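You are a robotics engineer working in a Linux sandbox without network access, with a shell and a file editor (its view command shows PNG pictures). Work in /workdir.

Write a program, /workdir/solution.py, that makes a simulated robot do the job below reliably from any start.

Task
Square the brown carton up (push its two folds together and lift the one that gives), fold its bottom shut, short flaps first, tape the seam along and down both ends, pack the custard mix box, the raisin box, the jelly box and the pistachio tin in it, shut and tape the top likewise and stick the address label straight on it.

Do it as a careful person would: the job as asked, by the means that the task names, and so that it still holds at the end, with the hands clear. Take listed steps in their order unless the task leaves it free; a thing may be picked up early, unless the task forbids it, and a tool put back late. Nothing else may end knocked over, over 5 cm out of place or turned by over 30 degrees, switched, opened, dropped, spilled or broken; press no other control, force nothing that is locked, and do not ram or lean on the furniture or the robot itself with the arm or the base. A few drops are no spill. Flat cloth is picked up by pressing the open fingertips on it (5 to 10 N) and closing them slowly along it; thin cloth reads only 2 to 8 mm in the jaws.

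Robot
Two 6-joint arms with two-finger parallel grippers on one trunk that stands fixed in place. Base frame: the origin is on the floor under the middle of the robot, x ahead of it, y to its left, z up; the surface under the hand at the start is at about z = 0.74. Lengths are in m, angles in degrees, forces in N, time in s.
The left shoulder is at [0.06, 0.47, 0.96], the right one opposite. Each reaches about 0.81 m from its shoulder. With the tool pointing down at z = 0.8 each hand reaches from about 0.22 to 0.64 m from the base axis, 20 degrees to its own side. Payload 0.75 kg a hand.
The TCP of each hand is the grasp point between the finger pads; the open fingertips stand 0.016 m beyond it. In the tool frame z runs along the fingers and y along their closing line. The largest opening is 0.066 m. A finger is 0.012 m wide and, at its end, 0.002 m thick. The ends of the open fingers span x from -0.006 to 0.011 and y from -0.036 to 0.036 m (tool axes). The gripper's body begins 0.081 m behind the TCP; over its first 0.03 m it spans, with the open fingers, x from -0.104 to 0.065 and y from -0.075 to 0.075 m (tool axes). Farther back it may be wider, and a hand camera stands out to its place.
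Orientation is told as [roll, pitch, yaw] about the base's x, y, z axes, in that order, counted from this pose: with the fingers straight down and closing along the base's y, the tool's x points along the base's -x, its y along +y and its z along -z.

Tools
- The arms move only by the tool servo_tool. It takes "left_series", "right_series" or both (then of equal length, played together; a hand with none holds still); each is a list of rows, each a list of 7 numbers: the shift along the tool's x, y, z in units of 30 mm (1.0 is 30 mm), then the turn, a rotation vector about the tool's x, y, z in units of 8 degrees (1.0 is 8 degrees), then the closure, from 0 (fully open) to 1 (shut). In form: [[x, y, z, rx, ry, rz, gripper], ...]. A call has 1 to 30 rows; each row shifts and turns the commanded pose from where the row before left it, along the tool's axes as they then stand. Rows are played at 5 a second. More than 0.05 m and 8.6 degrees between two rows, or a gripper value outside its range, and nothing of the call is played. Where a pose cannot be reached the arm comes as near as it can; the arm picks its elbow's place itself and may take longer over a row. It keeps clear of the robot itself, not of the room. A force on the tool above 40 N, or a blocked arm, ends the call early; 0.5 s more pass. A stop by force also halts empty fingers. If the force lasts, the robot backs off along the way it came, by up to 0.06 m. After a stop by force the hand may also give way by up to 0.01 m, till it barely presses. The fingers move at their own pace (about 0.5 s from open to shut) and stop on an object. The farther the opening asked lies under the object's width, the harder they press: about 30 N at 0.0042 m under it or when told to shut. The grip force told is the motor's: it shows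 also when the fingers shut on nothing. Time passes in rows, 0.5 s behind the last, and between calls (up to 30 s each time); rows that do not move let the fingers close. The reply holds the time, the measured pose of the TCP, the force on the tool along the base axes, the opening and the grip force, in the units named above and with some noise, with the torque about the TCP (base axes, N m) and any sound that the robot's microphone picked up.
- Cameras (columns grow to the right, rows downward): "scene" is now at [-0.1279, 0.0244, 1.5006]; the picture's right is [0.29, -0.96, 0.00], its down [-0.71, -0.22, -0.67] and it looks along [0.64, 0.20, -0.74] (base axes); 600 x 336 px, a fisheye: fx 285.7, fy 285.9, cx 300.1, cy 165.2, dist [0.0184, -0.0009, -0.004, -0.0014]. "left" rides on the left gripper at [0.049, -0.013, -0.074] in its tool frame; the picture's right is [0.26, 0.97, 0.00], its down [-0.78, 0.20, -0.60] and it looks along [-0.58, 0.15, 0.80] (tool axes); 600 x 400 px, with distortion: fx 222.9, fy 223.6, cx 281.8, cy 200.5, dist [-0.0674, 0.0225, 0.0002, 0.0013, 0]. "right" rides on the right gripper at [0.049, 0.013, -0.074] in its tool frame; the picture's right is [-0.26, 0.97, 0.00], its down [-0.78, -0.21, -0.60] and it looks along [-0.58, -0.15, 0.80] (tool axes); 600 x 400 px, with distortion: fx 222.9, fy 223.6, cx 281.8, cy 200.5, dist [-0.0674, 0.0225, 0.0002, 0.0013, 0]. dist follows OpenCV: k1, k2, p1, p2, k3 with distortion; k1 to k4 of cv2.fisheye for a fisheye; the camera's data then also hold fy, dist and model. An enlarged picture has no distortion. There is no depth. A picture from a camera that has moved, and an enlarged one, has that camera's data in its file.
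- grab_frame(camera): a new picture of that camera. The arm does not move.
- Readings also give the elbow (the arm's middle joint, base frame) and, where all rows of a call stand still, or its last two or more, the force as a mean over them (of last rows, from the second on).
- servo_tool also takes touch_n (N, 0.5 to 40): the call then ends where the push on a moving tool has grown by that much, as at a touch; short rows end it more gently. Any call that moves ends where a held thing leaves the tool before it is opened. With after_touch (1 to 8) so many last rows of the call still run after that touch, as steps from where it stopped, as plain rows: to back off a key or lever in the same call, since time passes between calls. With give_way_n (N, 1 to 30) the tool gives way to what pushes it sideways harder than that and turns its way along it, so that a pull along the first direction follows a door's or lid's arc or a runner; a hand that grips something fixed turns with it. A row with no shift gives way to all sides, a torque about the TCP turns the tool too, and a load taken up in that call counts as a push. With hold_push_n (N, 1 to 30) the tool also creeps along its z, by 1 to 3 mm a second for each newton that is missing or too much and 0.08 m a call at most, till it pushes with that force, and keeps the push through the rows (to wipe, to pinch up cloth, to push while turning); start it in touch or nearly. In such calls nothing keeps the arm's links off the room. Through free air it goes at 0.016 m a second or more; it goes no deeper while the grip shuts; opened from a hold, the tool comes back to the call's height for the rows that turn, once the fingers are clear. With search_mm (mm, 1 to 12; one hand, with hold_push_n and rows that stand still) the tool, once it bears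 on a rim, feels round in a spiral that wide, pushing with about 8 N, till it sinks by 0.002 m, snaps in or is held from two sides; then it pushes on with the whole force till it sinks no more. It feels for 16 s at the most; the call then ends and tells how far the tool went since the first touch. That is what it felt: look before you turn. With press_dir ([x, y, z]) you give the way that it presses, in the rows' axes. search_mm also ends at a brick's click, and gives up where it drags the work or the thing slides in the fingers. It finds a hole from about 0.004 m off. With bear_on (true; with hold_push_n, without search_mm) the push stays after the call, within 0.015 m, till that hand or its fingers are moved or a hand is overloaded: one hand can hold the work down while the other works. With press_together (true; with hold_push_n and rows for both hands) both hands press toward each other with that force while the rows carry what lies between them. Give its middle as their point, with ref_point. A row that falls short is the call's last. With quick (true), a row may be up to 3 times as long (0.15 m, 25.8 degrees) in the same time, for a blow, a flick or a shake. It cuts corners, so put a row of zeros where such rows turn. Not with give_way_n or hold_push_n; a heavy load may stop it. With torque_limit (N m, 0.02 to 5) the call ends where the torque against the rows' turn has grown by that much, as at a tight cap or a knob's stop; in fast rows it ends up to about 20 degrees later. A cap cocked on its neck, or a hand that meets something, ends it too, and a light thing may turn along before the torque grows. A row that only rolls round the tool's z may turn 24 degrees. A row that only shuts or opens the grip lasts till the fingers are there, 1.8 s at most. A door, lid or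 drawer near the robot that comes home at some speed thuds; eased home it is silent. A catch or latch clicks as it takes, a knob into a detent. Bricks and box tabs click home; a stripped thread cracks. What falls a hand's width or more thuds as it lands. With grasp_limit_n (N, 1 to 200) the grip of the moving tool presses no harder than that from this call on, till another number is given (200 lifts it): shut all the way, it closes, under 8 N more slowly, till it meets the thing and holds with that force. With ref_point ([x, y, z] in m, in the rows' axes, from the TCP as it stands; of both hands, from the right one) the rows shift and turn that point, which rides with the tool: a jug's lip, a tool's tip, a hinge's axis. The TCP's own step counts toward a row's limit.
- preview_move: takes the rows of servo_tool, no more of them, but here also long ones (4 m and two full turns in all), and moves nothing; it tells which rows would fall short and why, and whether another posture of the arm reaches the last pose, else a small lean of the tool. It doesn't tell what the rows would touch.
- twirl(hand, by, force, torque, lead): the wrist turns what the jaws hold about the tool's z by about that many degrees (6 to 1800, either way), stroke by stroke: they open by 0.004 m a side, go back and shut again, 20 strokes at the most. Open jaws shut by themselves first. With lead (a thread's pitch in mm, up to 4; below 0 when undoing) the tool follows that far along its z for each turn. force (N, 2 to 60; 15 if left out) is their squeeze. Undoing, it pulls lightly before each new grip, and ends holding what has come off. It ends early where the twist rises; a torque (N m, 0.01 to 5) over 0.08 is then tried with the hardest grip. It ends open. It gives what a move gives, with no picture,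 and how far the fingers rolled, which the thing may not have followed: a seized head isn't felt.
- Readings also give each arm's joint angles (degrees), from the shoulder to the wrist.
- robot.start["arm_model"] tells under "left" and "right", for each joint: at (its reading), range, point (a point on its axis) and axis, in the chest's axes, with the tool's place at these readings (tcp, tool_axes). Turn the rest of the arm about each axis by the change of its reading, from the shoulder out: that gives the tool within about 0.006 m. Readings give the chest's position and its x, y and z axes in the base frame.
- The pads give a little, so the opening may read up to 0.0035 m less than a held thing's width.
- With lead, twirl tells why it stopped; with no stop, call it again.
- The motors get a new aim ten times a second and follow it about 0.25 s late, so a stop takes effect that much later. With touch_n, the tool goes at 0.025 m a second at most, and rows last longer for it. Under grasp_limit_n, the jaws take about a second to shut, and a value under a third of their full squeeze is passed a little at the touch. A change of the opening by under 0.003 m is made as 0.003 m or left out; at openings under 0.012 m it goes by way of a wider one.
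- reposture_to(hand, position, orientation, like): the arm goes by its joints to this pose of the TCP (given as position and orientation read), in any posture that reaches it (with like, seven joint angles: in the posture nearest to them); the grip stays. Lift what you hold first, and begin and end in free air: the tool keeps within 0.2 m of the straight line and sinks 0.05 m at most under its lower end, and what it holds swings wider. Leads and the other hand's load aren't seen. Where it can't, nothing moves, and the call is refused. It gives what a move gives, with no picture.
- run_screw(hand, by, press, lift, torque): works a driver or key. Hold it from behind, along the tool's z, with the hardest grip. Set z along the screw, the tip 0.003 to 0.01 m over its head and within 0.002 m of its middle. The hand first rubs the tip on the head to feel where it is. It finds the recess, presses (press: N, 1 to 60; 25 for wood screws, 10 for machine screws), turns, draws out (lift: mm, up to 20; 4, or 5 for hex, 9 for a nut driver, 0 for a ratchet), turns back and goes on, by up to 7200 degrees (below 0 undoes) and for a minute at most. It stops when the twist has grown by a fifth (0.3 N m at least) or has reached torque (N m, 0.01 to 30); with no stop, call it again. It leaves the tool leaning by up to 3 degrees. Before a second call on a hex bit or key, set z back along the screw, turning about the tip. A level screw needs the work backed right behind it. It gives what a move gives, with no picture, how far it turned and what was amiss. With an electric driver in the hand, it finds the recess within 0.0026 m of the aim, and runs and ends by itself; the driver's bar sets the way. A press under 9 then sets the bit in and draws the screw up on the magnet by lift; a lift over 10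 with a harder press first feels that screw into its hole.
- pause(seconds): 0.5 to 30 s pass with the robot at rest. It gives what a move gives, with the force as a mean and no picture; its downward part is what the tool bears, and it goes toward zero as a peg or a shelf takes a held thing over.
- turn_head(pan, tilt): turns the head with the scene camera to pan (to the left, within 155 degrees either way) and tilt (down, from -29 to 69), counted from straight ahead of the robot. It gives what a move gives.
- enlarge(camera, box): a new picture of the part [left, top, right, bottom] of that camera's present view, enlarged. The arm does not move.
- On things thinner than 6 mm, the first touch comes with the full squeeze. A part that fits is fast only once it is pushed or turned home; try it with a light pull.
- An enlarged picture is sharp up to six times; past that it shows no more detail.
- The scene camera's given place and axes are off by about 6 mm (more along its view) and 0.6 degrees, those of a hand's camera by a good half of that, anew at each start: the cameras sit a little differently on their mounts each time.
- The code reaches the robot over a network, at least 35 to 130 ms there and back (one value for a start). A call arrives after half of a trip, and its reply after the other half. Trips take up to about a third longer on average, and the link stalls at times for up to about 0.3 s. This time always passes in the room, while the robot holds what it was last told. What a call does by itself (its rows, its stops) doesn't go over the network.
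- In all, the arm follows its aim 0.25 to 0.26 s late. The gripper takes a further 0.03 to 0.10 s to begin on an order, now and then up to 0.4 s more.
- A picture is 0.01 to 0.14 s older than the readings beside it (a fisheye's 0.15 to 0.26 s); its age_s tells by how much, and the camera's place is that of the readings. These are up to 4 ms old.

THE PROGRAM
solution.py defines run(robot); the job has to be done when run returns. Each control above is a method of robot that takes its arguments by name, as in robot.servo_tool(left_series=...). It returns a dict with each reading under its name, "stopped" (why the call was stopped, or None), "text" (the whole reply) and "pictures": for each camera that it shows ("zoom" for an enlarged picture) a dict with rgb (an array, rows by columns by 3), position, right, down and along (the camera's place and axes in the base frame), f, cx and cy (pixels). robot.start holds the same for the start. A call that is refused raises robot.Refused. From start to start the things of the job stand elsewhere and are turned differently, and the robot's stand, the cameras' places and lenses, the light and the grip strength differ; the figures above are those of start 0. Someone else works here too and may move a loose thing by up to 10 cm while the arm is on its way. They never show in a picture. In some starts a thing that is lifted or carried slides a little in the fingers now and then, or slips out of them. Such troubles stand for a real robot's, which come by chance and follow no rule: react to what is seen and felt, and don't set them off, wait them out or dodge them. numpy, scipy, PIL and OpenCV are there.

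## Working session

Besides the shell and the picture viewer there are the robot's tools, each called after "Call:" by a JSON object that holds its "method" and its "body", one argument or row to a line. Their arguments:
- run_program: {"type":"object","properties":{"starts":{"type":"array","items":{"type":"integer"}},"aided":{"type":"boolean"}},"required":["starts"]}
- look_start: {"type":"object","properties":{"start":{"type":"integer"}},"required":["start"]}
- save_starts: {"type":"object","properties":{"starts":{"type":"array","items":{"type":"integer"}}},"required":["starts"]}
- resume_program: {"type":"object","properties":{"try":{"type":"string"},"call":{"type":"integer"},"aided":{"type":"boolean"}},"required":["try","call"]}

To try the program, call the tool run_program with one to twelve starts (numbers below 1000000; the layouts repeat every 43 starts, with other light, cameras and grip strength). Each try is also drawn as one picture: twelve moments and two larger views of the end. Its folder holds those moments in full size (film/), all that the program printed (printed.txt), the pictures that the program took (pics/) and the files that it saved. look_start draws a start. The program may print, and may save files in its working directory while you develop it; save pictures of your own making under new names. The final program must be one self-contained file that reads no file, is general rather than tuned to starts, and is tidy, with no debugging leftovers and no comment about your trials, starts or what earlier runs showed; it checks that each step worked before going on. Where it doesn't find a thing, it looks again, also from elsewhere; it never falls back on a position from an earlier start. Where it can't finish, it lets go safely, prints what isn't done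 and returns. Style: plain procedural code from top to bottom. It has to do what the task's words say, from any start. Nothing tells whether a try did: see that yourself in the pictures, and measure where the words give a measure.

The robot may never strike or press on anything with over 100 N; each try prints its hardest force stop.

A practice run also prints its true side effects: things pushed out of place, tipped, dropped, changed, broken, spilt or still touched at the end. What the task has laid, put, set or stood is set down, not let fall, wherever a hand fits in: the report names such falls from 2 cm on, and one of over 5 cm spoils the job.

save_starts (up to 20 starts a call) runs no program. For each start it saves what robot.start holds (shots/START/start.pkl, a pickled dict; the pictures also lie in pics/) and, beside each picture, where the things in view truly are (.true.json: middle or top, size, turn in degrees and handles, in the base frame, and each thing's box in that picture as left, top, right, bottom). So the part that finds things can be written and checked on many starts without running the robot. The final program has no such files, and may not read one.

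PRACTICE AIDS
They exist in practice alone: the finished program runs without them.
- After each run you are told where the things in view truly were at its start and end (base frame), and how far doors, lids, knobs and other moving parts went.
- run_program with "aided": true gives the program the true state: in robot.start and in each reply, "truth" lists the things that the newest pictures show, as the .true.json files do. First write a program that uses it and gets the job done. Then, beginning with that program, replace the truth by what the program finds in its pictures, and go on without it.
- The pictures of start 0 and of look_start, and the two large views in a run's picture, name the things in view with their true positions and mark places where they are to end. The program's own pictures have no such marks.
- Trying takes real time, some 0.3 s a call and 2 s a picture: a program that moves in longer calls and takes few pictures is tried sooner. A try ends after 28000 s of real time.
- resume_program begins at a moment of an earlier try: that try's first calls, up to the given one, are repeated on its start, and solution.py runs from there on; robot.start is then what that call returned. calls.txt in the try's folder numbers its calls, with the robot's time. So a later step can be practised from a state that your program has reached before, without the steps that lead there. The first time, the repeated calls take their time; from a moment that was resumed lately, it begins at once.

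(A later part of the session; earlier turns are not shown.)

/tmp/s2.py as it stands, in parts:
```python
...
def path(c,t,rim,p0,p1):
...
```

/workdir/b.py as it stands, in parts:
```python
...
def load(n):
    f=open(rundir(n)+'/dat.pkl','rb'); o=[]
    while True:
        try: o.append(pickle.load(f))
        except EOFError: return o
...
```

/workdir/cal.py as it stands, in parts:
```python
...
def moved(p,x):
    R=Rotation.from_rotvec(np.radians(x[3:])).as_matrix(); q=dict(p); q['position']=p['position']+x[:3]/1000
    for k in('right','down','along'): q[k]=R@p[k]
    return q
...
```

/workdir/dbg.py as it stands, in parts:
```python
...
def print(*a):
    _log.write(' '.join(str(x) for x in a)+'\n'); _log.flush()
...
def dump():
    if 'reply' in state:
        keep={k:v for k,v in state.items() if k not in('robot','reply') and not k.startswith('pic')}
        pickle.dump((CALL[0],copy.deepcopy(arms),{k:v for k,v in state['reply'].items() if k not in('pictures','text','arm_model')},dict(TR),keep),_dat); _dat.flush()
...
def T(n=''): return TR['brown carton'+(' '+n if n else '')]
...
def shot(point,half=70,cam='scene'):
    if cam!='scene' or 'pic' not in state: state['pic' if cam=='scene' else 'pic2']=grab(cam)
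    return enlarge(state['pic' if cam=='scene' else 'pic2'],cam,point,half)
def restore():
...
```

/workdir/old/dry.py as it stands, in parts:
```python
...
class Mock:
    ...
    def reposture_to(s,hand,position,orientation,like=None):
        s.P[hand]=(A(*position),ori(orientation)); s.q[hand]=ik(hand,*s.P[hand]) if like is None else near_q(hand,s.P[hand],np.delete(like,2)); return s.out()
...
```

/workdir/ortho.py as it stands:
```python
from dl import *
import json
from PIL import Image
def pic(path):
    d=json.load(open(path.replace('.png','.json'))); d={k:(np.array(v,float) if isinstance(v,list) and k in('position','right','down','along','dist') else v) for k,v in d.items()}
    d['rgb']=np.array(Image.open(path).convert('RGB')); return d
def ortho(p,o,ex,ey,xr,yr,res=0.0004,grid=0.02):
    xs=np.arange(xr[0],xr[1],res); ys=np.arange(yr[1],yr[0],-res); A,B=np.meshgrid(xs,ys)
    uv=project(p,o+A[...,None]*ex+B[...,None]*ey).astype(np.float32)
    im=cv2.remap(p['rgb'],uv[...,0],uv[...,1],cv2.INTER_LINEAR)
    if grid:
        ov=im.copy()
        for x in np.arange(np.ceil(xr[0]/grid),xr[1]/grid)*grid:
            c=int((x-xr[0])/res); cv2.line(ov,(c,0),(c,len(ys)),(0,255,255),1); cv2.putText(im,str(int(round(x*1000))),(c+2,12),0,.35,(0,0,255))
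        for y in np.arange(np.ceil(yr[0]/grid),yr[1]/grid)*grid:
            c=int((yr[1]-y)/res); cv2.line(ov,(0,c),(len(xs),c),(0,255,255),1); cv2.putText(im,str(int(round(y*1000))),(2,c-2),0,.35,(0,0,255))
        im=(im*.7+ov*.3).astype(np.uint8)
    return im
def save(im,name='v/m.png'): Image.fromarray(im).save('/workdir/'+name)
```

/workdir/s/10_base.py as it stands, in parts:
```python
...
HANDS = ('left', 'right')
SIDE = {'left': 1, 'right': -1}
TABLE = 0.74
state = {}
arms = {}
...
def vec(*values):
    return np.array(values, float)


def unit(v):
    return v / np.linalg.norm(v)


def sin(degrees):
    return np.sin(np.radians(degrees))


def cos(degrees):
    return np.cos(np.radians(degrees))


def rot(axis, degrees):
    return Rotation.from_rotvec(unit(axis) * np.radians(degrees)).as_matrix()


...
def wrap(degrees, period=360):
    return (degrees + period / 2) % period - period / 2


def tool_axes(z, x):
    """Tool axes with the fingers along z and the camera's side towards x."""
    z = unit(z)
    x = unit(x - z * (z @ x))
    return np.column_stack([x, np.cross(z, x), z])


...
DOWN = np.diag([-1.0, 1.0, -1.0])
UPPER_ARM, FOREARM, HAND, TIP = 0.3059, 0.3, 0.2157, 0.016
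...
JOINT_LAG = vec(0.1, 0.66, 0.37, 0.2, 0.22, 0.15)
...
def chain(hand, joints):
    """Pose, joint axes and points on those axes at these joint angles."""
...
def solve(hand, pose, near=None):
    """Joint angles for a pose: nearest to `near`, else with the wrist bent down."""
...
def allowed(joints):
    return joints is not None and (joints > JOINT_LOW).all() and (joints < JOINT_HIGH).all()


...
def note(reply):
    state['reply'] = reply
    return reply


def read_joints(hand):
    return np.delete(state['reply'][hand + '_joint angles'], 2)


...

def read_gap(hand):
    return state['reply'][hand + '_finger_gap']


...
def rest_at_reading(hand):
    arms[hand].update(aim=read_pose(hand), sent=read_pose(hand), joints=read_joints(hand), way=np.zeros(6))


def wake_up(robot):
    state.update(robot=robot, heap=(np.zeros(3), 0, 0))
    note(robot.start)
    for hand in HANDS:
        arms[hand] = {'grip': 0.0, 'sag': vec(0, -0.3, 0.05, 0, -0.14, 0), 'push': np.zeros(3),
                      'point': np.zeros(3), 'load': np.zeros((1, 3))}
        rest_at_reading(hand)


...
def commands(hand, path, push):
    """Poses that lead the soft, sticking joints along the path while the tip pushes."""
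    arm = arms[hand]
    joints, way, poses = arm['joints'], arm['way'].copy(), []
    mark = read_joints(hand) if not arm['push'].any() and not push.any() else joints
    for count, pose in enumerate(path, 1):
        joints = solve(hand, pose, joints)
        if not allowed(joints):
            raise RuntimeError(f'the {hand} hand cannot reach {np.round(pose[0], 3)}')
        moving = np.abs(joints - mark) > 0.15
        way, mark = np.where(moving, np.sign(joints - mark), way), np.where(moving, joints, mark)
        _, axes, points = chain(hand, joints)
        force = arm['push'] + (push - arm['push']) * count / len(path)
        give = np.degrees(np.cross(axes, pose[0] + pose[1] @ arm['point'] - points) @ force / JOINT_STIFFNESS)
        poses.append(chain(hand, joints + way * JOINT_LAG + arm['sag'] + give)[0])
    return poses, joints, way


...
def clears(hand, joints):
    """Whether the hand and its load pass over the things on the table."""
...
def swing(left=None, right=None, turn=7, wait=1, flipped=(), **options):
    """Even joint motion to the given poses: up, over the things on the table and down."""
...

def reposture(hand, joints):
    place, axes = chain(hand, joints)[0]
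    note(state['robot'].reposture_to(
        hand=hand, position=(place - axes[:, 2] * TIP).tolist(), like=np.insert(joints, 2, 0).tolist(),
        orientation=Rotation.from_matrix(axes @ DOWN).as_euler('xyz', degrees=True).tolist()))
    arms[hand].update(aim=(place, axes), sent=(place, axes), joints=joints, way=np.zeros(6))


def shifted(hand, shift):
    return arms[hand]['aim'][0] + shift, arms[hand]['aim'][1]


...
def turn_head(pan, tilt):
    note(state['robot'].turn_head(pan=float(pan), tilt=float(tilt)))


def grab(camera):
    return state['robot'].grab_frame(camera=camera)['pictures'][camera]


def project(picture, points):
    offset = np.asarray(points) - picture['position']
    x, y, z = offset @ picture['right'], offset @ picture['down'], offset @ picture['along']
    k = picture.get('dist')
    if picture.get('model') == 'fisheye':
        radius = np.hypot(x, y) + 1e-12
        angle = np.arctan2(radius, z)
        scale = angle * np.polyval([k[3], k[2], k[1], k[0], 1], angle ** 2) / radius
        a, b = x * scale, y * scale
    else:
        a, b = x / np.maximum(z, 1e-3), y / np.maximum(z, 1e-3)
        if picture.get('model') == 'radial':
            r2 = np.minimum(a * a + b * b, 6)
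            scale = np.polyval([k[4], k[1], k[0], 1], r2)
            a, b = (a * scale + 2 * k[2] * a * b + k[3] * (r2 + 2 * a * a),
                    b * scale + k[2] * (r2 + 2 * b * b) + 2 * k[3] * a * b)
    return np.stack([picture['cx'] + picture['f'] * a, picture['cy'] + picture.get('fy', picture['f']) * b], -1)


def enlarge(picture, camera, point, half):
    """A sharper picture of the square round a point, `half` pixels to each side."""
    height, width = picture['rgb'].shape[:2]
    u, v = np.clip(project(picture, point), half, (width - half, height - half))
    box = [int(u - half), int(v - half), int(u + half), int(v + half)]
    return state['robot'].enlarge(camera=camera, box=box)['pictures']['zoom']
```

```bash
cd /workdir; cat > s/20_vision.py <<'E'
# ---------------------------------------------------------------- seeing
# A shape is a list of (colour, corners) pairs, each a convex solid.

HUES = {'brown': (67, 13, 0.24), 'yellow': (82, 9, 0.6), 'red': (36, 12, 0.45), 'orange': (67, 12, 0.62),
        'green': (150, 32, 0.16), 'purple': (-31, 35, 0.14)}


def in_view(picture, points):
    height, width = picture['rgb'].shape[:2]
    pixels = project(picture, points)
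    offset = points - picture['position']
    ahead = offset @ picture['along'] > 0.25 * np.linalg.norm(offset, axis=-1)
    return pixels, ahead & (pixels > 0).all(-1) & (pixels < (width - 1, height - 1)).all(-1)


def sample(image, pixels):
    flat = pixels.reshape(-1, 2)
    return ndimage.map_coordinates(image, [flat[:, 1], flat[:, 0]], order=1, cval=np.nan).reshape(pixels.shape[:-1])


def table_colour(picture):
    grid = np.stack(np.meshgrid(np.arange(0.22, 0.62, 0.01), np.arange(-0.55, 0.45, 0.01), [TABLE]), -1).reshape(-1, 3)
    pixels, seen = in_view(picture, grid)
    if seen.sum() < 40:
        return vec(215, 182, 146)
    colours = picture['rgb'][pixels[seen, 1].astype(int), pixels[seen, 0].astype(int)].astype(float)
    return np.median(colours[colours.min(1) >= 0.8 * np.percentile(colours.min(1), 95)], 0)


def develop(picture, white=None):
    """Adds hue, saturation and brightness, all counted from the colour of the table."""
    picture = dict(picture, white=table_colour(picture) if white is None else white)
    light = cv2.GaussianBlur(picture['rgb'].astype(np.float32), (0, 0), 0.7) / picture['white'].astype(np.float32)
    red, green, blue = np.moveaxis(np.log(light + 0.04), -1, 0)
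    a, b = (red - green) / 2 ** 0.5, (red + green - 2 * blue) / 6 ** 0.5
    picture.update(hue=np.degrees(np.arctan2(b, a)), saturation=np.hypot(a, b), value=light.max(-1), pale=light.min(-1))
    return picture


def likeness(picture, colour):
    """How much each pixel looks like that colour, 0 to 1."""
    if colour not in picture:
        hue, spread, strength = HUES[colour]
        picture[colour] = (np.clip(2 - np.abs(wrap(picture['hue'] - hue)) / spread * 1.2, 0, 1)
                           * np.clip(picture['saturation'] / strength * 1.3 - 0.55, 0, 1)
                           * np.clip(picture['value'] / 0.06 - 1, 0, 1))
        if colour == 'brown':
            picture[colour] *= np.clip((0.75 - picture['saturation']) / 0.1, 0, 1)
    return picture[colour]


def block(middle, along, size):
    """Corners of an upright block with its top's middle at that point."""
    return np.array([middle + along * size[0] * a + np.cross(along, Z) * size[1] * b - Z * size[2] * c
                     for a in (-0.5, 0.5) for b in (-0.5, 0.5) for c in (0, 1)])


def drum(middle, axis, radius, length):
    """Corners of a cylinder that reaches from that point against its axis."""
    spoke = unit(np.cross(axis, vec(0.6, 0.7, 0.4))) * radius
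    ring = np.array([middle + spoke * cos(a) + np.cross(axis, spoke) * sin(a) for a in range(0, 360, 15)])
    return np.vstack([ring, ring - axis * length])


def contour(picture, shape, spacing):
    """Points along the shape's outline, as (solid, corner, next corner, share), with their outward normals."""
    hulls, found, normals = [], [], []
    for _, corners in shape:
        offset = corners - picture['position']
        flat = np.stack([offset @ picture['right'], offset @ picture['down']], -1)
        flat = (flat / np.maximum(offset @ picture['along'], 0.01)[:, None] * picture['f']).astype(np.float32)
        hulls.append((flat, cv2.convexHull(flat, returnPoints=False)[:, 0]))
    for number, (flat, order) in enumerate(hulls):
        corners = shape[number][1]
        for i, j in zip(order, np.roll(order, -1)):
            count = min(40, max(1, int(np.linalg.norm(flat[j] - flat[i]) / spacing)))
            shares = (np.arange(count) + 0.5) / count
            points = corners[i] + shares[:, None] * (corners[j] - corners[i])
            pixels, seen = in_view(picture, points)
            way = project(picture, points + (corners[j] - corners[i]) * 0.01) - pixels
            normal = way[:, ::-1] * (1, -1) / (np.linalg.norm(way, axis=1, keepdims=True) + 1e-9)
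            depths = (corners[[i, j]] - picture['position']) @ picture['along']
            for share, out, inside in zip(shares, normal, seen):
                k = share * depths[1] / (depths[0] + share * (depths[1] - depths[0]))
                spot = tuple(map(float, flat[i] + k * (flat[j] - flat[i]) + out * 2))
                if inside and not any(cv2.pointPolygonTest(other[hull], spot, False) > 0
                                      for n, (other, hull) in enumerate(hulls) if n != number):
                    found.append((number, i, j, share))
                    normals.append(out)
    return found, np.array(normals).reshape(-1, 2)


def contour_points(shape, found):
    first = np.cumsum([0] + [len(corners) for _, corners in shape])
    corners = np.vstack([corners for _, corners in shape])
    number, i, j = np.array(found)[:, :3].astype(int).T
    share = np.array(found)[:, 3:]
    return corners[first[number] + i] * (1 - share) + corners[first[number] + j] * share


def match_edges(picture, shape, reach):
    """For each point of the outline, the nearby pixel where the shape's colour ends."""
    depth = np.linalg.norm(shape[0][1].mean(0) - picture['position'])
    found, normals = contour(picture, shape, max(2.5, 0.005 * picture['f'] / depth))
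    if not found:
        return [], normals, normals, 0
    points = contour_points(shape, found)
    pixels = project(picture, points)
    reach = np.maximum(2.0, reach * picture['f'] / np.linalg.norm(points - picture['position'], axis=1))
    steps = np.arange(-np.ceil(reach.max()) - 4, np.ceil(reach.max()) + 4.1, 0.5)
    lines = pixels[:, None] + normals[:, None] * steps[:, None]
    profiles = np.zeros(lines.shape[:2])
    for number, (colour, _) in enumerate(shape):
        mine = np.array([entry[0] == number for entry in found])
        profiles[mine] = sample(likeness(picture, colour), lines[mine])
    fall = -ndimage.gaussian_filter1d(profiles, 2.4, order=1, mode='nearest') * 6
    score = np.nan_to_num(fall) * (np.abs(steps) <= reach[:, None]) * (1 - 0.3 * np.abs(steps) / reach[:, None])
    best = np.clip(score.argmax(1), 1, len(steps) - 8)
    rows = np.arange(len(found))
    before, peak, after = (np.nan_to_num(fall[rows, best + k]) for k in (-1, 0, 1))
    offset = steps[best] + 0.25 * np.clip((after - before) / np.maximum(2 * peak - before - after, 1e-6), -1, 1)
    lit = sample(picture['value'], lines[rows, best + 7]) > 0.3
    hidden = ~(sample(picture['value'], pixels + normals * 3) > 0.3)
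    good = (peak > 0.35) & lit
    return ([entry for entry, keep in zip(found, good) if keep], normals[good],
            (pixels + normals * offset[:, None])[good], int((good | ~hidden).sum()))


def fit(scene, guess, spread, reaches=(0.02, 0.012, 0.006, 0.004)):
    """Moves the numbers of a scene, a function that gives (picture, shape) pairs, till the outlines fit.

    Gives the numbers, and the share and the count of the outline's visible points that lie on an edge.
    """
    guess, spread = np.array(guess, float), np.array(spread, float)
    numbers, close, visible = guess, 0, 1
    for reach in reaches:
        matches = [match_edges(picture, shape, reach) for picture, shape in scene(numbers)]

        def misses(values):
            return np.concatenate([np.zeros(0)] + [
                ((project(picture, contour_points(shape, found)) - targets) * normals).sum(1) / picture.get('blur', 1)
                for (picture, shape), (found, normals, targets, _) in zip(scene(values), matches) if found])

        for _ in range(4):
            now = misses(numbers)
            slopes = np.column_stack([(misses(numbers + step * 0.01) - now) / 0.01 for step in np.diag(spread)])
            weights = 0.3 / (1 + (now / (reach * 200)) ** 2)
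            step = np.linalg.solve(slopes.T @ (slopes * weights[:, None]) + np.eye(len(guess)),
                                   slopes.T @ (now * weights) + (numbers - guess) / spread)
            numbers = numbers - step * spread
        close, visible = int((np.abs(misses(numbers)) < 1.5).sum()), max(1, sum(match[3] for match in matches))
    return numbers, close / visible, close
E
cat > vz.py <<'E'
from cal import *
COL={'custard mix box':'yellow','raisin box':'purple','jelly box':'red','pistachio tin':'green'}
def tshape(things,carton=True):
    S=[]
    for t in things:
        if t['name'] in COL:
            top=vec(*t['centre'])+Z*t['size'][2]/2
            S.append((COL[t['name']],drum(top,Z,.0275,.043) if 'tin' in t['name'] else block(top,vec(cos(t['yaw']),sin(t['yaw']),0),t['size'])))
        if t['name']=='brown carton' and carton:
            a=-vec(cos(t['yaw']),sin(t['yaw']),0); S.append(('brown',block(vec(*t['centre'][:2],.75)-a*.075,a,(.364,.264,.01))))
    return S
def draw(p,shape,reach=.004,scale=1,crop=0):
    im=cv2.resize(p['rgb'],None,fx=scale,fy=scale,interpolation=cv2.INTER_CUBIC)
    f,n=contour(p,shape,3)
    if not f: return im
    P=project(p,contour_points(shape,f))
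    for u,v in (P+.5)*scale-.5: cv2.circle(im,(int(round(u)),int(round(v))),0,(0,255,255),-1)
    for u,v in (match_edges(p,shape,reach)[2]+.5)*scale-.5: cv2.circle(im,(int(round(u)),int(round(v))),0,(0,0,255),-1)
    if crop:
        c=((P.min(0)+P.max(0))/2*scale).astype(int); im=np.pad(im,((crop,crop),(crop,crop),(0,0)))[c[1]+crop//2:c[1]+crop*3//2,c[0]+crop//2:c[0]+crop*3//2]
    return im
def sheet(ims,cols,name='v/m.png'):
    h=max(i.shape[0] for i in ims); w=max(i.shape[1] for i in ims); ims=[np.pad(i,((0,h-i.shape[0]),(0,w-i.shape[1]),(0,0))) for i in ims]
    ims+=[ims[0]*0]*(-len(ims)%cols); save(np.vstack([np.hstack(ims[i:i+cols]) for i in range(0,len(ims),cols)]),name)
E
cat > /tmp/q.py <<'E'
import sys,time; sys.path.insert(0,'/workdir')
from vz import *
ims=[]; OUT=[]
for r in('064_start19','064_start16'):
    D=pickle.load(open(f'runs/{r}/cal.pkl','rb')); F=sorted(glob.glob(f'runs/{r}/pics/*_left.png')+glob.glob(f'runs/{r}/pics/*_right.png'))[2:]
    S=tshape(json.load(open(f'shots/{r[-2:]}/pics/000_scene.true.json'))['things'])
    for k,((hand,_,th,q,(P,R),way),f) in enumerate(zip(D,F)):
        p=develop(pic(f)); t0=time.time()
        x,sh,n=fit(lambda x:[(moved(p,x),S)],np.zeros(6),[15,15,15,4,4,4],(.03,.02,.012,.006,.004))
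        OUT.append((r,hand,q,way,x,sh,n,P,R,p['position']))
        if k%3==0: print(hand[0],q.round(0).astype(int),'rot(tool)',(R.T@x[3:]).round(1),'tip',(x[:3]+1000*np.cross(np.radians(x[3:]),P-p['position'])).round(0),round(sh,2),n,round(time.time()-t0,1))
        if k in(1,5,30): ims.append(draw(moved(p,x),S))
pickle.dump(OUT,open('/tmp/err.pkl','wb')); sheet(ims,2)
E
python3 /tmp/q.py
```

```text
l [ 37  33  65   3 116  -6] rot(tool) [0.7 0.5 2.9] tip [-3. -1.  6.] 0.62 206 0.4
l [ 38   9  92   2 104   5] rot(tool) [0.4 1.  2.3] tip [-3. -5.  7.] 0.69 185 0.3
l [  9   1 116   6  70 -89] rot(tool) [-0.1  0.2  3.1] tip [-3.  8.  5.] 0.64 234 0.4
l [  9  -6 113  47  66  95] rot(tool) [-1.5 -0.7  1.7] tip [12. -3.  3.] 0.67 224 0.3
l [ 57 -20 139 -18  63  13] rot(tool) [0.4 0.3 2.7] tip [-8.  1.  3.] 0.8 263 0.4
l [  3  17  97  31 102 -34] rot(tool) [-1.7 -0.6  2.5] tip [-9. -1. 11.] 0.67 228 0.3
l [ 1 24 97 46 77 95] rot(tool) [-0.1 -0.8  3.3] tip [ 6. -4.  5.] 0.68 235 0.3
l [  7  20  76   4 111 -76] rot(tool) [0.  0.2 2.9] tip [-3.  7.  9.] 0.7 237 0.4
l [ 32 -23 136  18  30 142] rot(tool) [-1.8 -3.3  2.8] tip [15. -9.  9.] 0.78 252 0.3
r [  64   57   34  -12   55 -101] rot(tool) [ 0.2 -1.4  2.9] tip [ 0. -1.  2.] 0.78 164 0.3
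r [57 51 54 61 44 62] rot(tool) [-1.3  0.6  3.6] tip [ 9. -2.  5.] 0.73 155 0.3
r [43 45 80 99 65 -1] rot(tool) [-0.4 -1.8  1.6] tip [ 6. -1.  8.] 0.6 102 0.3
r [ 66  32  73 -29  46 -71] rot(tool) [-0.7 -0.4  1.6] tip [-4.  2.  6.] 0.62 116 0.3
r [ 83  24 104 -75  49  -3] rot(tool) [-1.8  0.9  1.8] tip [-10.  -0.   2.] 0.58 111 0.3
l [ 37  39  55   3 120  -7] rot(tool) [ 1.1 -1.4  5.7] tip [-0. -4. -4.] 0.66 238 0.4
l [ 37  13  86   2 105   4] rot(tool) [-0.2 -2.5  5.1] tip [-7. -7. -2.] 0.73 202 0.3
l [ 11   5 111   6  71 -88] rot(tool) [-2.1 -0.6  5.6] tip [1. 2. 1.] 0.65 267 0.4
l [ 10  -1 108  47  65  96] rot(tool) [3.3 1.4 7.3] tip [-7.  2.  6.] 0.63 205 0.3
l [  7 -10 134  55  28 126] rot(tool) [1.7 1.5 5.4] tip [2. 7. 5.] 0.65 244 0.4
l [ 29  31  64 -10 121 -64] rot(tool) [-1.8 -0.4  6.1] tip [-4. -4. -3.] 0.65 218 0.3
l [ 18   5 127  73  30 106] rot(tool) [2.2 1.2 5.7] tip [2. 5. 3.] 0.66 305 0.4
l [  45   18   91  -32   67 -119] rot(tool) [-1.5  3.3  5.1] tip [-9. -6.  9.] 0.63 202 0.3
l [ 32  27  86   0 100  -4] rot(tool) [ 0.6 -0.7  6.1] tip [-0. -5. -2.] 0.68 229 0.4
r [  52   43   64   20   27 -137] rot(tool) [ 1.  -1.1  0.5] tip [0. 8. 7.] 0.57 90 0.2
r [ 54  43  52   4  69 -62] rot(tool) [1.1 1.4 1.2] tip [-8. 15. 16.] 0.49 85 0.3
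r [  62   46   64  -34   26 -105] rot(tool) [ 1.  -3.3  0.9] tip [ 0. 12.  2.] 0.57 107 0.3
r [ 53  44  74 102  26  87] rot(tool) [-0.1 -0.8  1.7] tip [ 2. -0. -1.] 0.63 140 0.3
r [50 49 60 76 34 90] rot(tool) [0.3 0.7 1.5] tip [ 5. -2. -2.] 0.56 119 0.3
```

View /workdir/v/m.png

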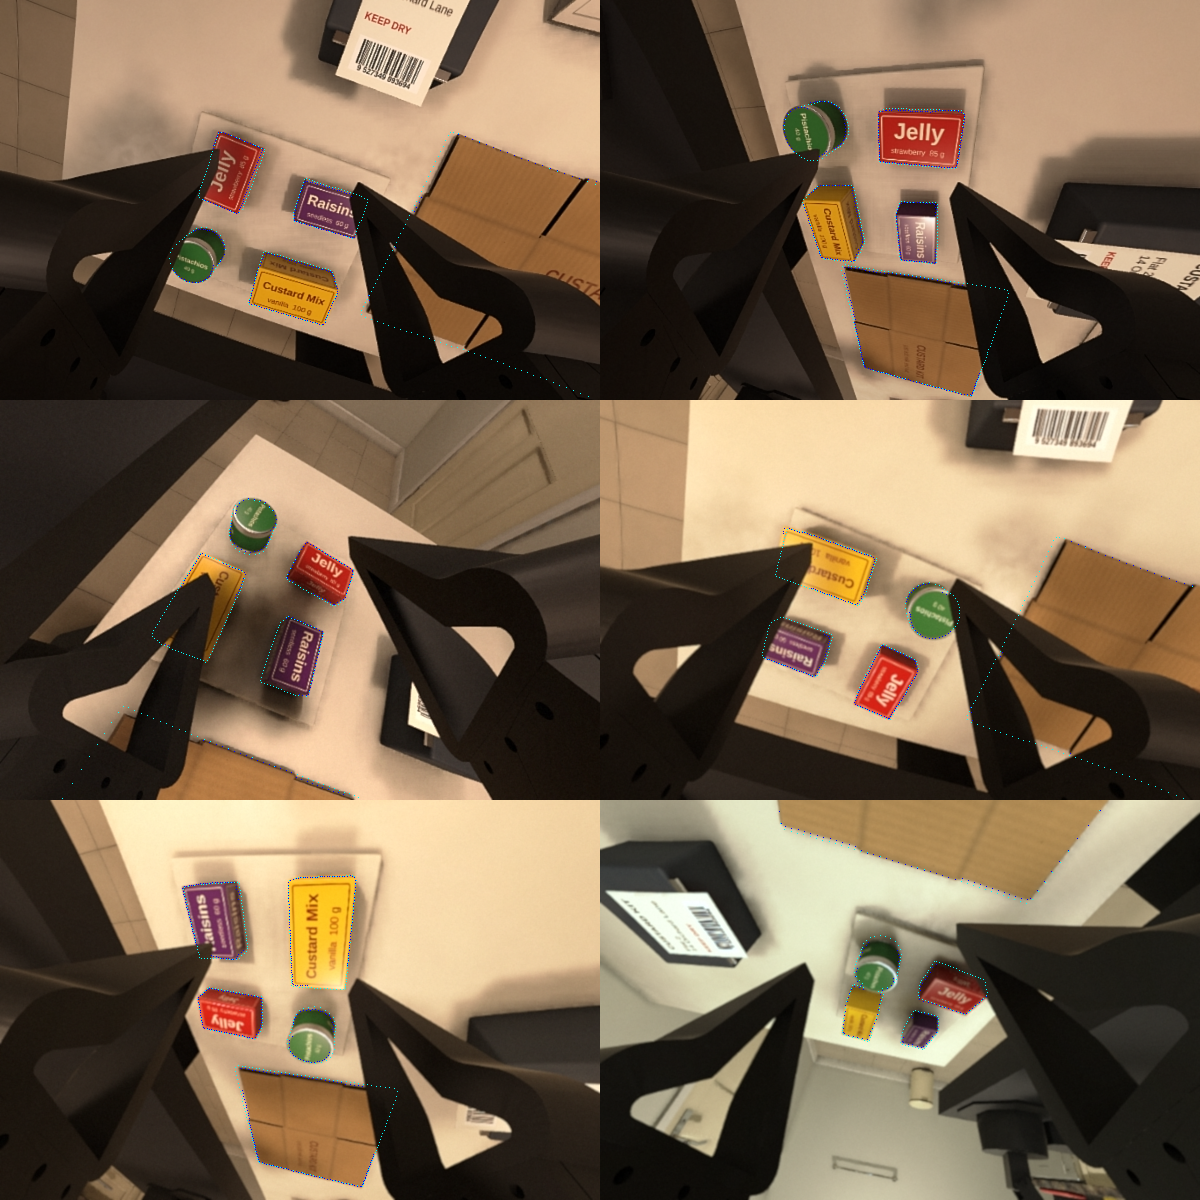

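```bash
cd /workdir; cat > /tmp/q2.py <<'E'
import sys; sys.path.insert(0,'/workdir')
from vz import *
OUT=pickle.load(open('/tmp/err.pkl','rb'))
def grav(hand,q):
    (P,R),ax,pt=chain(hand,q); T=np.zeros(6)
    M=[(.8,(pt[1]+pt[2])/2,1),(.7,(pt[2]+pt[3])/2,2),(.15,pt[3],4),(.65,pt[3]+R[:,2]*.09,5),(.1,P+R@vec(-.06,0,-.13),5)]
    for m,c,last in M:
        for j in range(last+1): T[j]+=np.cross(c-pt[j],-Z*9.81*m)@ax[j]
    return T
for mode in('none','offset','flex','play','way'):
  for r in('064_start19','064_start16'):
    for hand in HANDS:
        A=[];b=[];A2=[];b2=[]
        for rr,h,q,way,x,sh,n,P,R,C in OUT:
            if rr!=r or h!=hand: continue
            _,ax,pt=chain(hand,q); T=grav(hand,q); g=vec(.35,.22,.77)
            def cols(at):
                J=np.vstack([np.cross(ax,at-pt).T*17.45,ax.T]); M=np.vstack([np.cross(R.T,at-C).T*17.45,R]); Mt=np.vstack([R,np.zeros((3,3))])
                K=[J*1.5,M*.25,Mt*2]
                if mode=='none': K=[J*1e-6]
                if mode=='flex': K.append(J*T*.5)
                if mode=='play': K.append(J*np.tanh(T/.05))
                if mode=='way': K.append(J*way)
                return np.hstack(K),np.r_[x[:3]+17.45*np.cross(x[3:],at-C),x[3:]]
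            a,y=cols(g); w=1/vec(1.5,1.5,2.5,.5,.5,.5); A.append(a*w[:,None]); b.append(y*w)
            a,y=cols(P); A2.append(a); b2.append(y)
        A=np.vstack(A); b=np.concatenate(b); W=np.ones(len(b))
        for _ in range(5):
            s=np.linalg.solve(A.T@(A*W[:,None])+np.eye(A.shape[1]),A.T@(b*W)); e=b-A@s; W=1/(1+(e/2)**2)
        e=e.reshape(-1,6)/w; e2=np.array([y-a@s for a,y in zip(A2,b2)])
        print(mode,r[-2:],hand[0],'rms@goods',np.sqrt((e**2).mean(0)).round(1),'tip',np.sqrt((e2[:,:3]**2).mean(0)).round(1),(s[:6]*1.5).round(1) if mode!='none' else '',s[12:].round(1))
E
python3 /tmp/q2.py
```

```text
none 19 l rms@goods [8.4 6.3 7.1 1.4 1.7 2.3] tip [5.8 4.3 6.8]  []
none 19 r rms@goods [4.8 3.3 6.3 1.  1.9 2. ] tip [5.1 4.5 6.9]  []
none 16 l rms@goods [12.6 10.7  5.9  2.6  3.6  4.1] tip [5.3 4.6 3.9]  []
none 16 r rms@goods [ 6.8 10.1  7.2  1.6  1.3  1.7] tip [6.3 8.5 6.5]  []
offset 19 l rms@goods [0.7 1.  1.5 0.7 1.2 0.3] tip [3.8 2.7 2.2] [ 0.1  0.2 -0.2 -0.1  0.1 -2.7] []
offset 19 r rms@goods [0.8 0.9 2.  1.1 1.  0.6] tip [3.5 3.5 4.5] [-0.3 -0.3  0.4  1.2 -0.8  1.5] []
offset 16 l rms@goods [1.6 1.4 1.7 0.4 1.4 0.6] tip [4.9 2.2 2.8] [ 0.3 -0.2  0.6  0.4 -2.  -5.2] []
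offset 16 r rms@goods [0.9 1.2 2.  1.2 1.2 1.1] tip [5.4 3.7 4.6] [ 0.3 -0.2 -0.1  0.1 -1.2  1.3] []
flex 19 l rms@goods [0.7 0.9 1.5 0.7 1.2 0.3] tip [3.8 2.7 2.2] [ 0.1  0.1 -0.4 -0.   0.2 -2.7] [0.  0.  0.2 0.9 0.3 0.1]
flex 19 r rms@goods [0.8 1.  1.9 1.1 1.  0.6] tip [3.5 3.6 4.3] [-0.3 -1.   0.4  1.3 -0.8  1.5] [0.  0.1 0.1 0.4 0.3 0.2]
flex 16 l rms@goods [1.2 1.1 1.5 0.5 1.4 0.6] tip [4.6 2.2 2.7] [ 0.2 -1.3  0.1  0.5 -2.1 -5.3] [0.  0.3 0.5 1.4 0.1 0.1]
flex 16 r rms@goods [0.9 1.2 1.9 1.2 1.2 1.1] tip [5.4 3.7 4.5] [ 0.3  0.4 -0.7  0.2 -1.2  1.3] [ 0.  -0.2  0.4  0.5  0.2 -0. ]
play 19 l rms@goods [0.7 0.8 1.6 0.7 1.2 0.3] tip [3.8 2.7 2.2] [ 0.1  0.1 -0.1 -0.   0.2 -2.7] [ 0.   0.  -0.   0.1  0.   0.4]
play 19 r rms@goods [0.8 1.  2.1 1.  1.  0.5] tip [3.7 3.4 4.3] [-0.3 -0.3  0.3  1.3 -0.7  1.6] [ 0.  -0.1  0.1  0.1  0.1  0.7]
play 16 l rms@goods [1.4 1.3 1.9 0.5 1.4 0.5] tip [4.7 2.2 2.8] [ 0.2 -0.2  0.4  0.5 -2.  -5.4] [ 0.  -0.1  0.2  0.2 -0.1  0.6]
play 16 r rms@goods [0.8 1.3 2.1 1.2 1.2 1.1] tip [5.4 3.7 4.5] [ 0.3 -0.2 -0.   0.1 -1.1  1.3] [ 0.  -0.1 -0.   0.1  0.1  0. ]
way 19 l rms@goods [0.7 0.9 1.4 0.7 1.2 0.3] tip [3.8 2.7 2.1] [ 0.1  0.2 -0.2 -0.1  0.2 -2.7] [ 0.1  0.1 -0.  -0.   0.  -0. ]
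way 19 r rms@goods [0.8 0.9 1.9 1.1 1.  0.6] tip [3.5 3.5 4.4] [-0.3 -0.3  0.5  1.2 -0.8  1.5] [-0.  0. -0. -0. -0. -0.]
way 16 l rms@goods [1.4 1.4 1.5 0.4 1.3 0.6] tip [4.7 2.1 2.5] [ 0.3 -0.3  0.7  0.4 -2.  -5.2] [ 0.1  0.2 -0.   0.   0.1 -0. ]
way 16 r rms@goods [0.9 1.3 2.  1.2 1.2 1.1] tip [5.3 3.8 4.5] [ 0.3 -0.2 -0.1  0.2 -1.1  1.3] [ 0.  -0.   0.  -0.1 -0.  -0.1]
```

```bash
cd /workdir; python3 - <<'E'
from vz import *
import collections
C=collections.Counter()
for n in range(20):
    for t in json.load(open(f'shots/{n}/pics/000_scene.true.json'))['things']:
        if 'foot_top_z' in t: C[(t['name'],tuple(t['size']),tuple(t['foot_top_z']))]+=1
for k,v in sorted(C.items()): print(k,v)
S=tshape(json.load(open(f'shots/19/pics/000_scene.true.json'))['things'],False)
p=develop(pic('runs/062_start19/pics/228_left.png'))
x,sh,n=fit(lambda x:[(moved(p,x),S)],np.zeros(6),[6,6,6,2,2,3],(.02,.012,.006,.004)); print(x.round(1),sh,n)
for d in B.load(62)[10:15]:
    r=d[2]; print(d[0],r['left_position'],r['left_orientation'],r['left_joint angles'],r['left_force'],d[1]['left']['aim'][0])
P=vec(.288,.195,.846); print(x[:3]+17.45*np.cross(x[3:],P-p['position']))
E
```

```text
('address label', (0.076, 0.114, 0.0), (0.814, 0.816)) 20
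('brown carton', (0.21, 0.106, 0.004), (0.74, 0.743)) 14
('custard mix box', (0.095, 0.052, 0.042), (0.75, 0.792)) 20
('goods board', (0.24, 0.21, 0.01), (0.74, 0.75)) 19
('jelly box', (0.078, 0.05, 0.028), (0.75, 0.778)) 20
('label feeder', (0.12, 0.118, 0.075), (0.74, 0.815)) 8
('pistachio tin', (0.055, 0.055, 0.043), (0.75, 0.793)) 20
('raisin box', (0.072, 0.046, 0.03), (0.75, 0.78)) 20
[ 0.3  6.3  4.  -0.2  0.9 -3.2] 0.6056338028169014 86
10 [0.2876, 0.1956, 0.8648] [0.0, -0.9, -87.2] [50.0, 10.6, 0.0, 116.1, 0.6, 52.7, -37.6] [0.1, 0.2, 1.4] [0.288 0.195 0.846]
11 [0.2882, 0.1953, 0.8621] [0.0, -0.4, -86.6] [50.2, 11.2, 0.0, 115.8, 0.3, 52.7, -36.7] [-2.5, 3.8, -0.5] [0.288 0.195 0.846]
12 [0.2882, 0.1953, 0.8621] [0.0, -0.4, -86.6] [50.2, 11.2, 0.0, 115.8, 0.3, 52.7, -36.7] [-2.5, 3.8, -0.5] [0.288 0.195 0.846]
13 [0.2929, 0.1903, 0.8057] [1.2, -1.0, -86.2] [50.5, 18.9, 0.0, 118.0, -0.7, 41.7, -35.3] [-6.2, 7.0, 30.3] [0.288 0.195 0.776]
14 [0.3046, 0.1905, 0.8065] [2.3, -2.0, -86.4] [49.2, 19.2, 0.0, 117.4, -1.0, 40.4, -36.5] [4.2, 2.3, 23.2] [0.288 0.195 0.776]
[-3.8294  5.1678  3.9296]
```

```bash
cd /workdir; python3 - <<'E'
s=open('s/10_base.py').read()
i=s.index("def read_joints"); j=s.index("def read_gap")
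s=s[:i]+'''def told_joints(hand):
    return np.delete(state['reply'][hand + '_joint angles'], 2)


def told_pose(hand):
    axes = Rotation.from_euler('xyz', state['reply'][hand + '_orientation'], degrees=True).as_matrix() @ DOWN
    return vec(*state['reply'][hand + '_position']) + axes[:, 2] * TIP, axes


def corrected(hand, pose, joints, offset):
    """Where a pose that rides on the hand truly is, when the joints stand off their readings by `offset`."""
    (told, told_axes), (true, true_axes) = chain(hand, joints)[0], chain(hand, joints + offset)[0]
    turn = true_axes @ told_axes.T
    return true + turn @ (pose[0] - told), turn @ pose[1]


def read_joints(hand):
    return told_joints(hand) + arms[hand]['offset']


def read_pose(hand):
    return corrected(hand, told_pose(hand), told_joints(hand), arms[hand]['offset'])


'''+s[j:]
s=s.replace("sent=read_pose(hand)","sent=told_pose(hand)")
s=s.replace("'point': np.zeros(3), 'load': np.zeros((1, 3))}","'point': np.zeros(3), 'load': np.zeros((1, 3)), 'offset': np.zeros(6)}")
s=s.replace("heap=(np.zeros(3), 0, 0))","heap=(np.zeros(3), 0, 0),\n                 mounts={camera: np.zeros(6) for camera in HANDS + ('scene',)})")
s=s.replace("joints + way * JOINT_LAG + arm['sag'] + give)","joints - arm['offset'] + way * JOINT_LAG + arm['sag'] + give)")
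i=s.index("def reposture("); j=s.index("def shifted")
s=s[:i]+'''def reposture(hand, joints):
    told = joints - arms[hand]['offset']
    place, axes = chain(hand, told)[0]
    note(state['robot'].reposture_to(
        hand=hand, position=(place - axes[:, 2] * TIP).tolist(), like=np.insert(told, 2, 0).tolist(),
        orientation=Rotation.from_matrix(axes @ DOWN).as_euler('xyz', degrees=True).tolist()))
    arms[hand].update(aim=chain(hand, joints)[0], sent=(place, axes), joints=joints, way=np.zeros(6))


'''+s[j:]
i=s.index("def grab("); j=s.index("def project")
s=s[:i]+'''def placed(picture, mount, offset=None):
    """The picture with its camera where it truly is; a mount is a shift and a turn in the camera's own axes."""
    pose = picture['told']
    if picture['camera'] in HANDS:
        pose = corrected(picture['camera'], pose, picture['joints'], offset)
    frame = pose[1] @ picture['frame']
    axes = frame @ Rotation.from_rotvec(np.radians(mount[3:])).as_matrix() @ frame.T @ pose[1]
    return dict(picture, position=pose[0] + frame @ mount[:3], right=axes[:, 0], down=axes[:, 1], along=axes[:, 2])


def received(picture, camera, whole=None):
    axes = np.column_stack([picture['right'], picture['down'], picture['along']])
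    axes = Rotation.from_matrix(axes).as_matrix()
    picture = dict(picture, camera=camera, told=(vec(*picture['position']), axes),
                   frame=np.eye(3) if whole is None else axes.T @ whole['told'][1],
                   joints=told_joints(camera) if camera in HANDS else None)
    picture = placed(picture, state['mounts'][camera], arms[camera]['offset'] if camera in HANDS else None)
    return develop(picture, None if whole is None else whole['white'])


def grab(camera):
    return received(state['robot'].grab_frame(camera=camera)['pictures'][camera], camera)


'''+s[j:]
i=s.index("def enlarge(")
s=s[:i]+'''def enlarge(picture, point, radius):
    """A sharper picture of what lies within that radius of a point."""
    height, width = picture['rgb'].shape[:2]
    half = np.clip(radius * picture['f'] / np.linalg.norm(point - picture['position']), 20, height / 2 - 1)
    u, v = np.clip(project(picture, point), half, (width - half, height - half))
    box = [int(u - half), int(v - half), int(u + half), int(v + half)]
    zoom = state['robot'].enlarge(camera=picture['camera'], box=box)['pictures']['zoom']
    return received(zoom, picture['camera'], picture)
'''
open('s/10_base.py','w').write(s)
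s=open('s/20_vision.py').read()
s=s.replace("""        for _ in range(4):
            now = misses(numbers)
            slopes = np.column_stack([(misses(numbers + step * 0.01) - now) / 0.01 for step in np.diag(spread)])
""","""        now = misses(numbers)
        slopes = np.column_stack([(misses(numbers + step * 0.01) - now) / 0.01 for step in np.diag(spread)])
        for _ in range(5):
""").replace("""            numbers = numbers - step * spread
        close, visible = int((np.abs(misses(numbers)) < 1.5).sum())""","""            numbers = numbers - step * spread
            now = misses(numbers)
        close, visible = int((np.abs(now) < 1.5).sum())""").replace(" / picture.get('blur', 1)","")
s+='''

def search(picture, colour, size, height, middle, reach):
    """Best place for a level rectangle of that colour: its x, y and heading, and how well it is filled."""
    cell = max(0.003, size[1] / 40)
    marks = np.arange(-reach - size[0], reach + size[0], cell)
    grid = np.stack(np.meshgrid(middle[0] + marks, middle[1] + marks, [height], indexing='ij'), -1)[:, :, 0]
    pixels, seen = in_view(picture, grid)
    seen &= (grid[..., 0] > 0.17) & (grid[..., 0] < 0.68)
    plan = np.where(seen, np.nan_to_num(sample(likeness(picture, colour), pixels)), 0).astype(np.float32)
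    within = np.linalg.norm(grid[..., :2] - middle[:2], axis=-1) < reach
    half = int(size[0] / cell)
    x, y = np.mgrid[-half:half + 1, -half:half + 1] * cell
    best = (-1, None)
    for yaw in range(0, 180, 6):
        edge = np.maximum(np.abs(x * cos(yaw) + y * sin(yaw)) - size[0] / 2, np.abs(y * cos(yaw) - x * sin(yaw)) - size[1] / 2)
        inside, ring = edge < 0, (edge > 0) & (edge < size[1] * 0.3)
        scores = cv2.filter2D(plan, -1, (inside / inside.sum() - 0.7 * ring / ring.sum()).astype(np.float32)) * within
        i, j = np.unravel_index(scores.argmax(), scores.shape)
        if scores[i, j] > best[0]:
            best = (scores[i, j], vec(*grid[i, j, :2], yaw))
    return best[1], best[0]


def looking_at(hand, point, back, distance, side):
    """The pose whose camera looks at a point from the direction `back`, with the camera's side towards `side`."""
    camera, view = vec(0.049, -0.013 * SIDE[hand], -0.074 - TIP), vec(-0.58, 0.15 * SIDE[hand], 0.8)
    axes = tool_axes(-back, side) @ tool_axes(view, X).T
    return point + unit(back) * distance - axes @ camera, axes
'''
open('s/20_vision.py','w').write(s)
s=open('dbg.py').read()
s=s.replace('''    if cam!='scene' or 'pic' not in state: state['pic' if cam=='scene' else 'pic2']=grab(cam)
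    return enlarge(state['pic' if cam=='scene' else 'pic2'],cam,point,half)''','''    p=grab(cam); return enlarge(p,point,half/p['f']*np.linalg.norm(point-p['position']))''')
open('dbg.py','w').write(s)
E
cat > s/25_survey.py <<'E'
# ---------------------------------------------------------------- the things and the first survey
# A place on the table is (x, y, heading).

GOODS = {'custard mix box': ('yellow', (0.095, 0.052, 0.042)), 'pistachio tin': ('green', (0.055, 0.055, 0.043)),
         'jelly box': ('red', (0.078, 0.05, 0.028)), 'raisin box': ('purple', (0.072, 0.046, 0.03))}
BOARD = TABLE + 0.01
PARKED = {'left': (vec(0.33, 0.5, 1.0), DOWN), 'right': (vec(0.3, -0.64, 1.0), DOWN)}


def park(*hands):
    swing(**{hand: PARKED[hand] for hand in hands})


def frame_at(place, height=TABLE):
    """Middle and lengthwise direction of a thing at that place."""
    return vec(place[0], place[1], height), vec(cos(place[2]), sin(place[2]), 0)


def goods_shape(name, place, foot):
    colour, size = GOODS[name]
    top, along = frame_at(place, foot + size[2])
    return [(colour, drum(top, Z, size[0] / 2, size[2]) if 'tin' in name else block(top, along, size))]


def flat_shape(place):
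    middle, along = frame_at(place)
    return [('brown', block(middle + along * 0.075 + Z * 0.003, along, (0.21, 0.259, 0.003))),
            ('brown', block(middle + along * 0.105 + Z * 0.009, along, (0.15, 0.249, 0.006))),
            ('brown', block(middle - along * 0.075 + Z * 0.0125, along, (0.21, 0.259, 0.003))),
            ('brown', block(middle - along * 0.105 + Z * 0.009, along, (0.15, 0.249, 0.006)))]


def gun_shape(middle, axes):
    x, y, z = axes.T
    handle = np.array([middle + x * a + y * (b - 0.017) + z * c
                       for a in (-0.153, -0.022) for b in (-0.013, 0.013) for c in (-0.013, 0.013)])
    return [('orange', drum(middle + x * 0.036 + y * 0.008 + z * 0.024, z, 0.055, 0.048)), ('red', handle)]


def lying_gun(place):
    return gun_shape(vec(place[0], place[1], TABLE + 0.029), rot(Z, place[2]))


def survey_poses(hand, targets, count):
    """Poses that look at the targets from postures as unlike each other as may be."""
    options = []
    for target in targets:
        for bearing in range(0, 360, 45):
            for rise in (45, 72):
                for roll in range(20, 360, 60):
                    pose = looking_at(hand, target, rot(Z, bearing) @ (X * cos(rise) + Z * sin(rise)), 0.28, rot(Z, roll) @ X)
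                    q = solve(hand, pose)
                    if (allowed(q) and 28 < q[4] < 112 and 40 < q[2] < 135 and np.abs(q[[3, 5]]).max() < 130
                            and 0.22 < pose[0][0] < 0.52 and clears(hand, q)):
                        options.append((q * (2, 2, 2, 1, 1, 0.6), pose))
    chosen = [min(options, key=lambda option: option[0][3] ** 2 + option[0][5] ** 2)]
    while len(chosen) < count:
        chosen.append(max(options, key=lambda option: min(np.linalg.norm(option[0] - q) for q, _ in chosen)))
    return [pose for _, pose in sorted(chosen, key=lambda option: option[0][5])]
E
cat > x/c.py <<'E'
def main():
    park(*HANDS); turn_head(-4,52); out=[]; p=grab('scene'); out.append(p)
    g=np.mean([TR[n]['centre'] for n in GOODS],0); c=vec(*T('back wall')['centre'])+Y*.075
    G=vec(*TR['red tape gun']['centre']) if 'red tape gun' in TR else vec(.47,-.45,.77)
    out+=[enlarge(p,g,.17),enlarge(p,c,.23),enlarge(p,G,.17)]
    for hand,tg in(('left',[g,(g+c)/2]),('right',[c,G,(g+c)/2])):
        for pose in survey_poses(hand,tg,7): swing(**{hand:pose},wait=3); out.append(grab(hand))
        park(hand)
    pickle.dump(([{k:v for k,v in p.items() if k not in('hue','saturation','value','pale')} for p in out],TR),open('cal.pkl','wb'))
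E
./b.py c; python3 dry.py | tail -25; rm -f cal.pkl
```

```text
dry ok<string>:417: RuntimeWarning: invalid value encountered in divide
```

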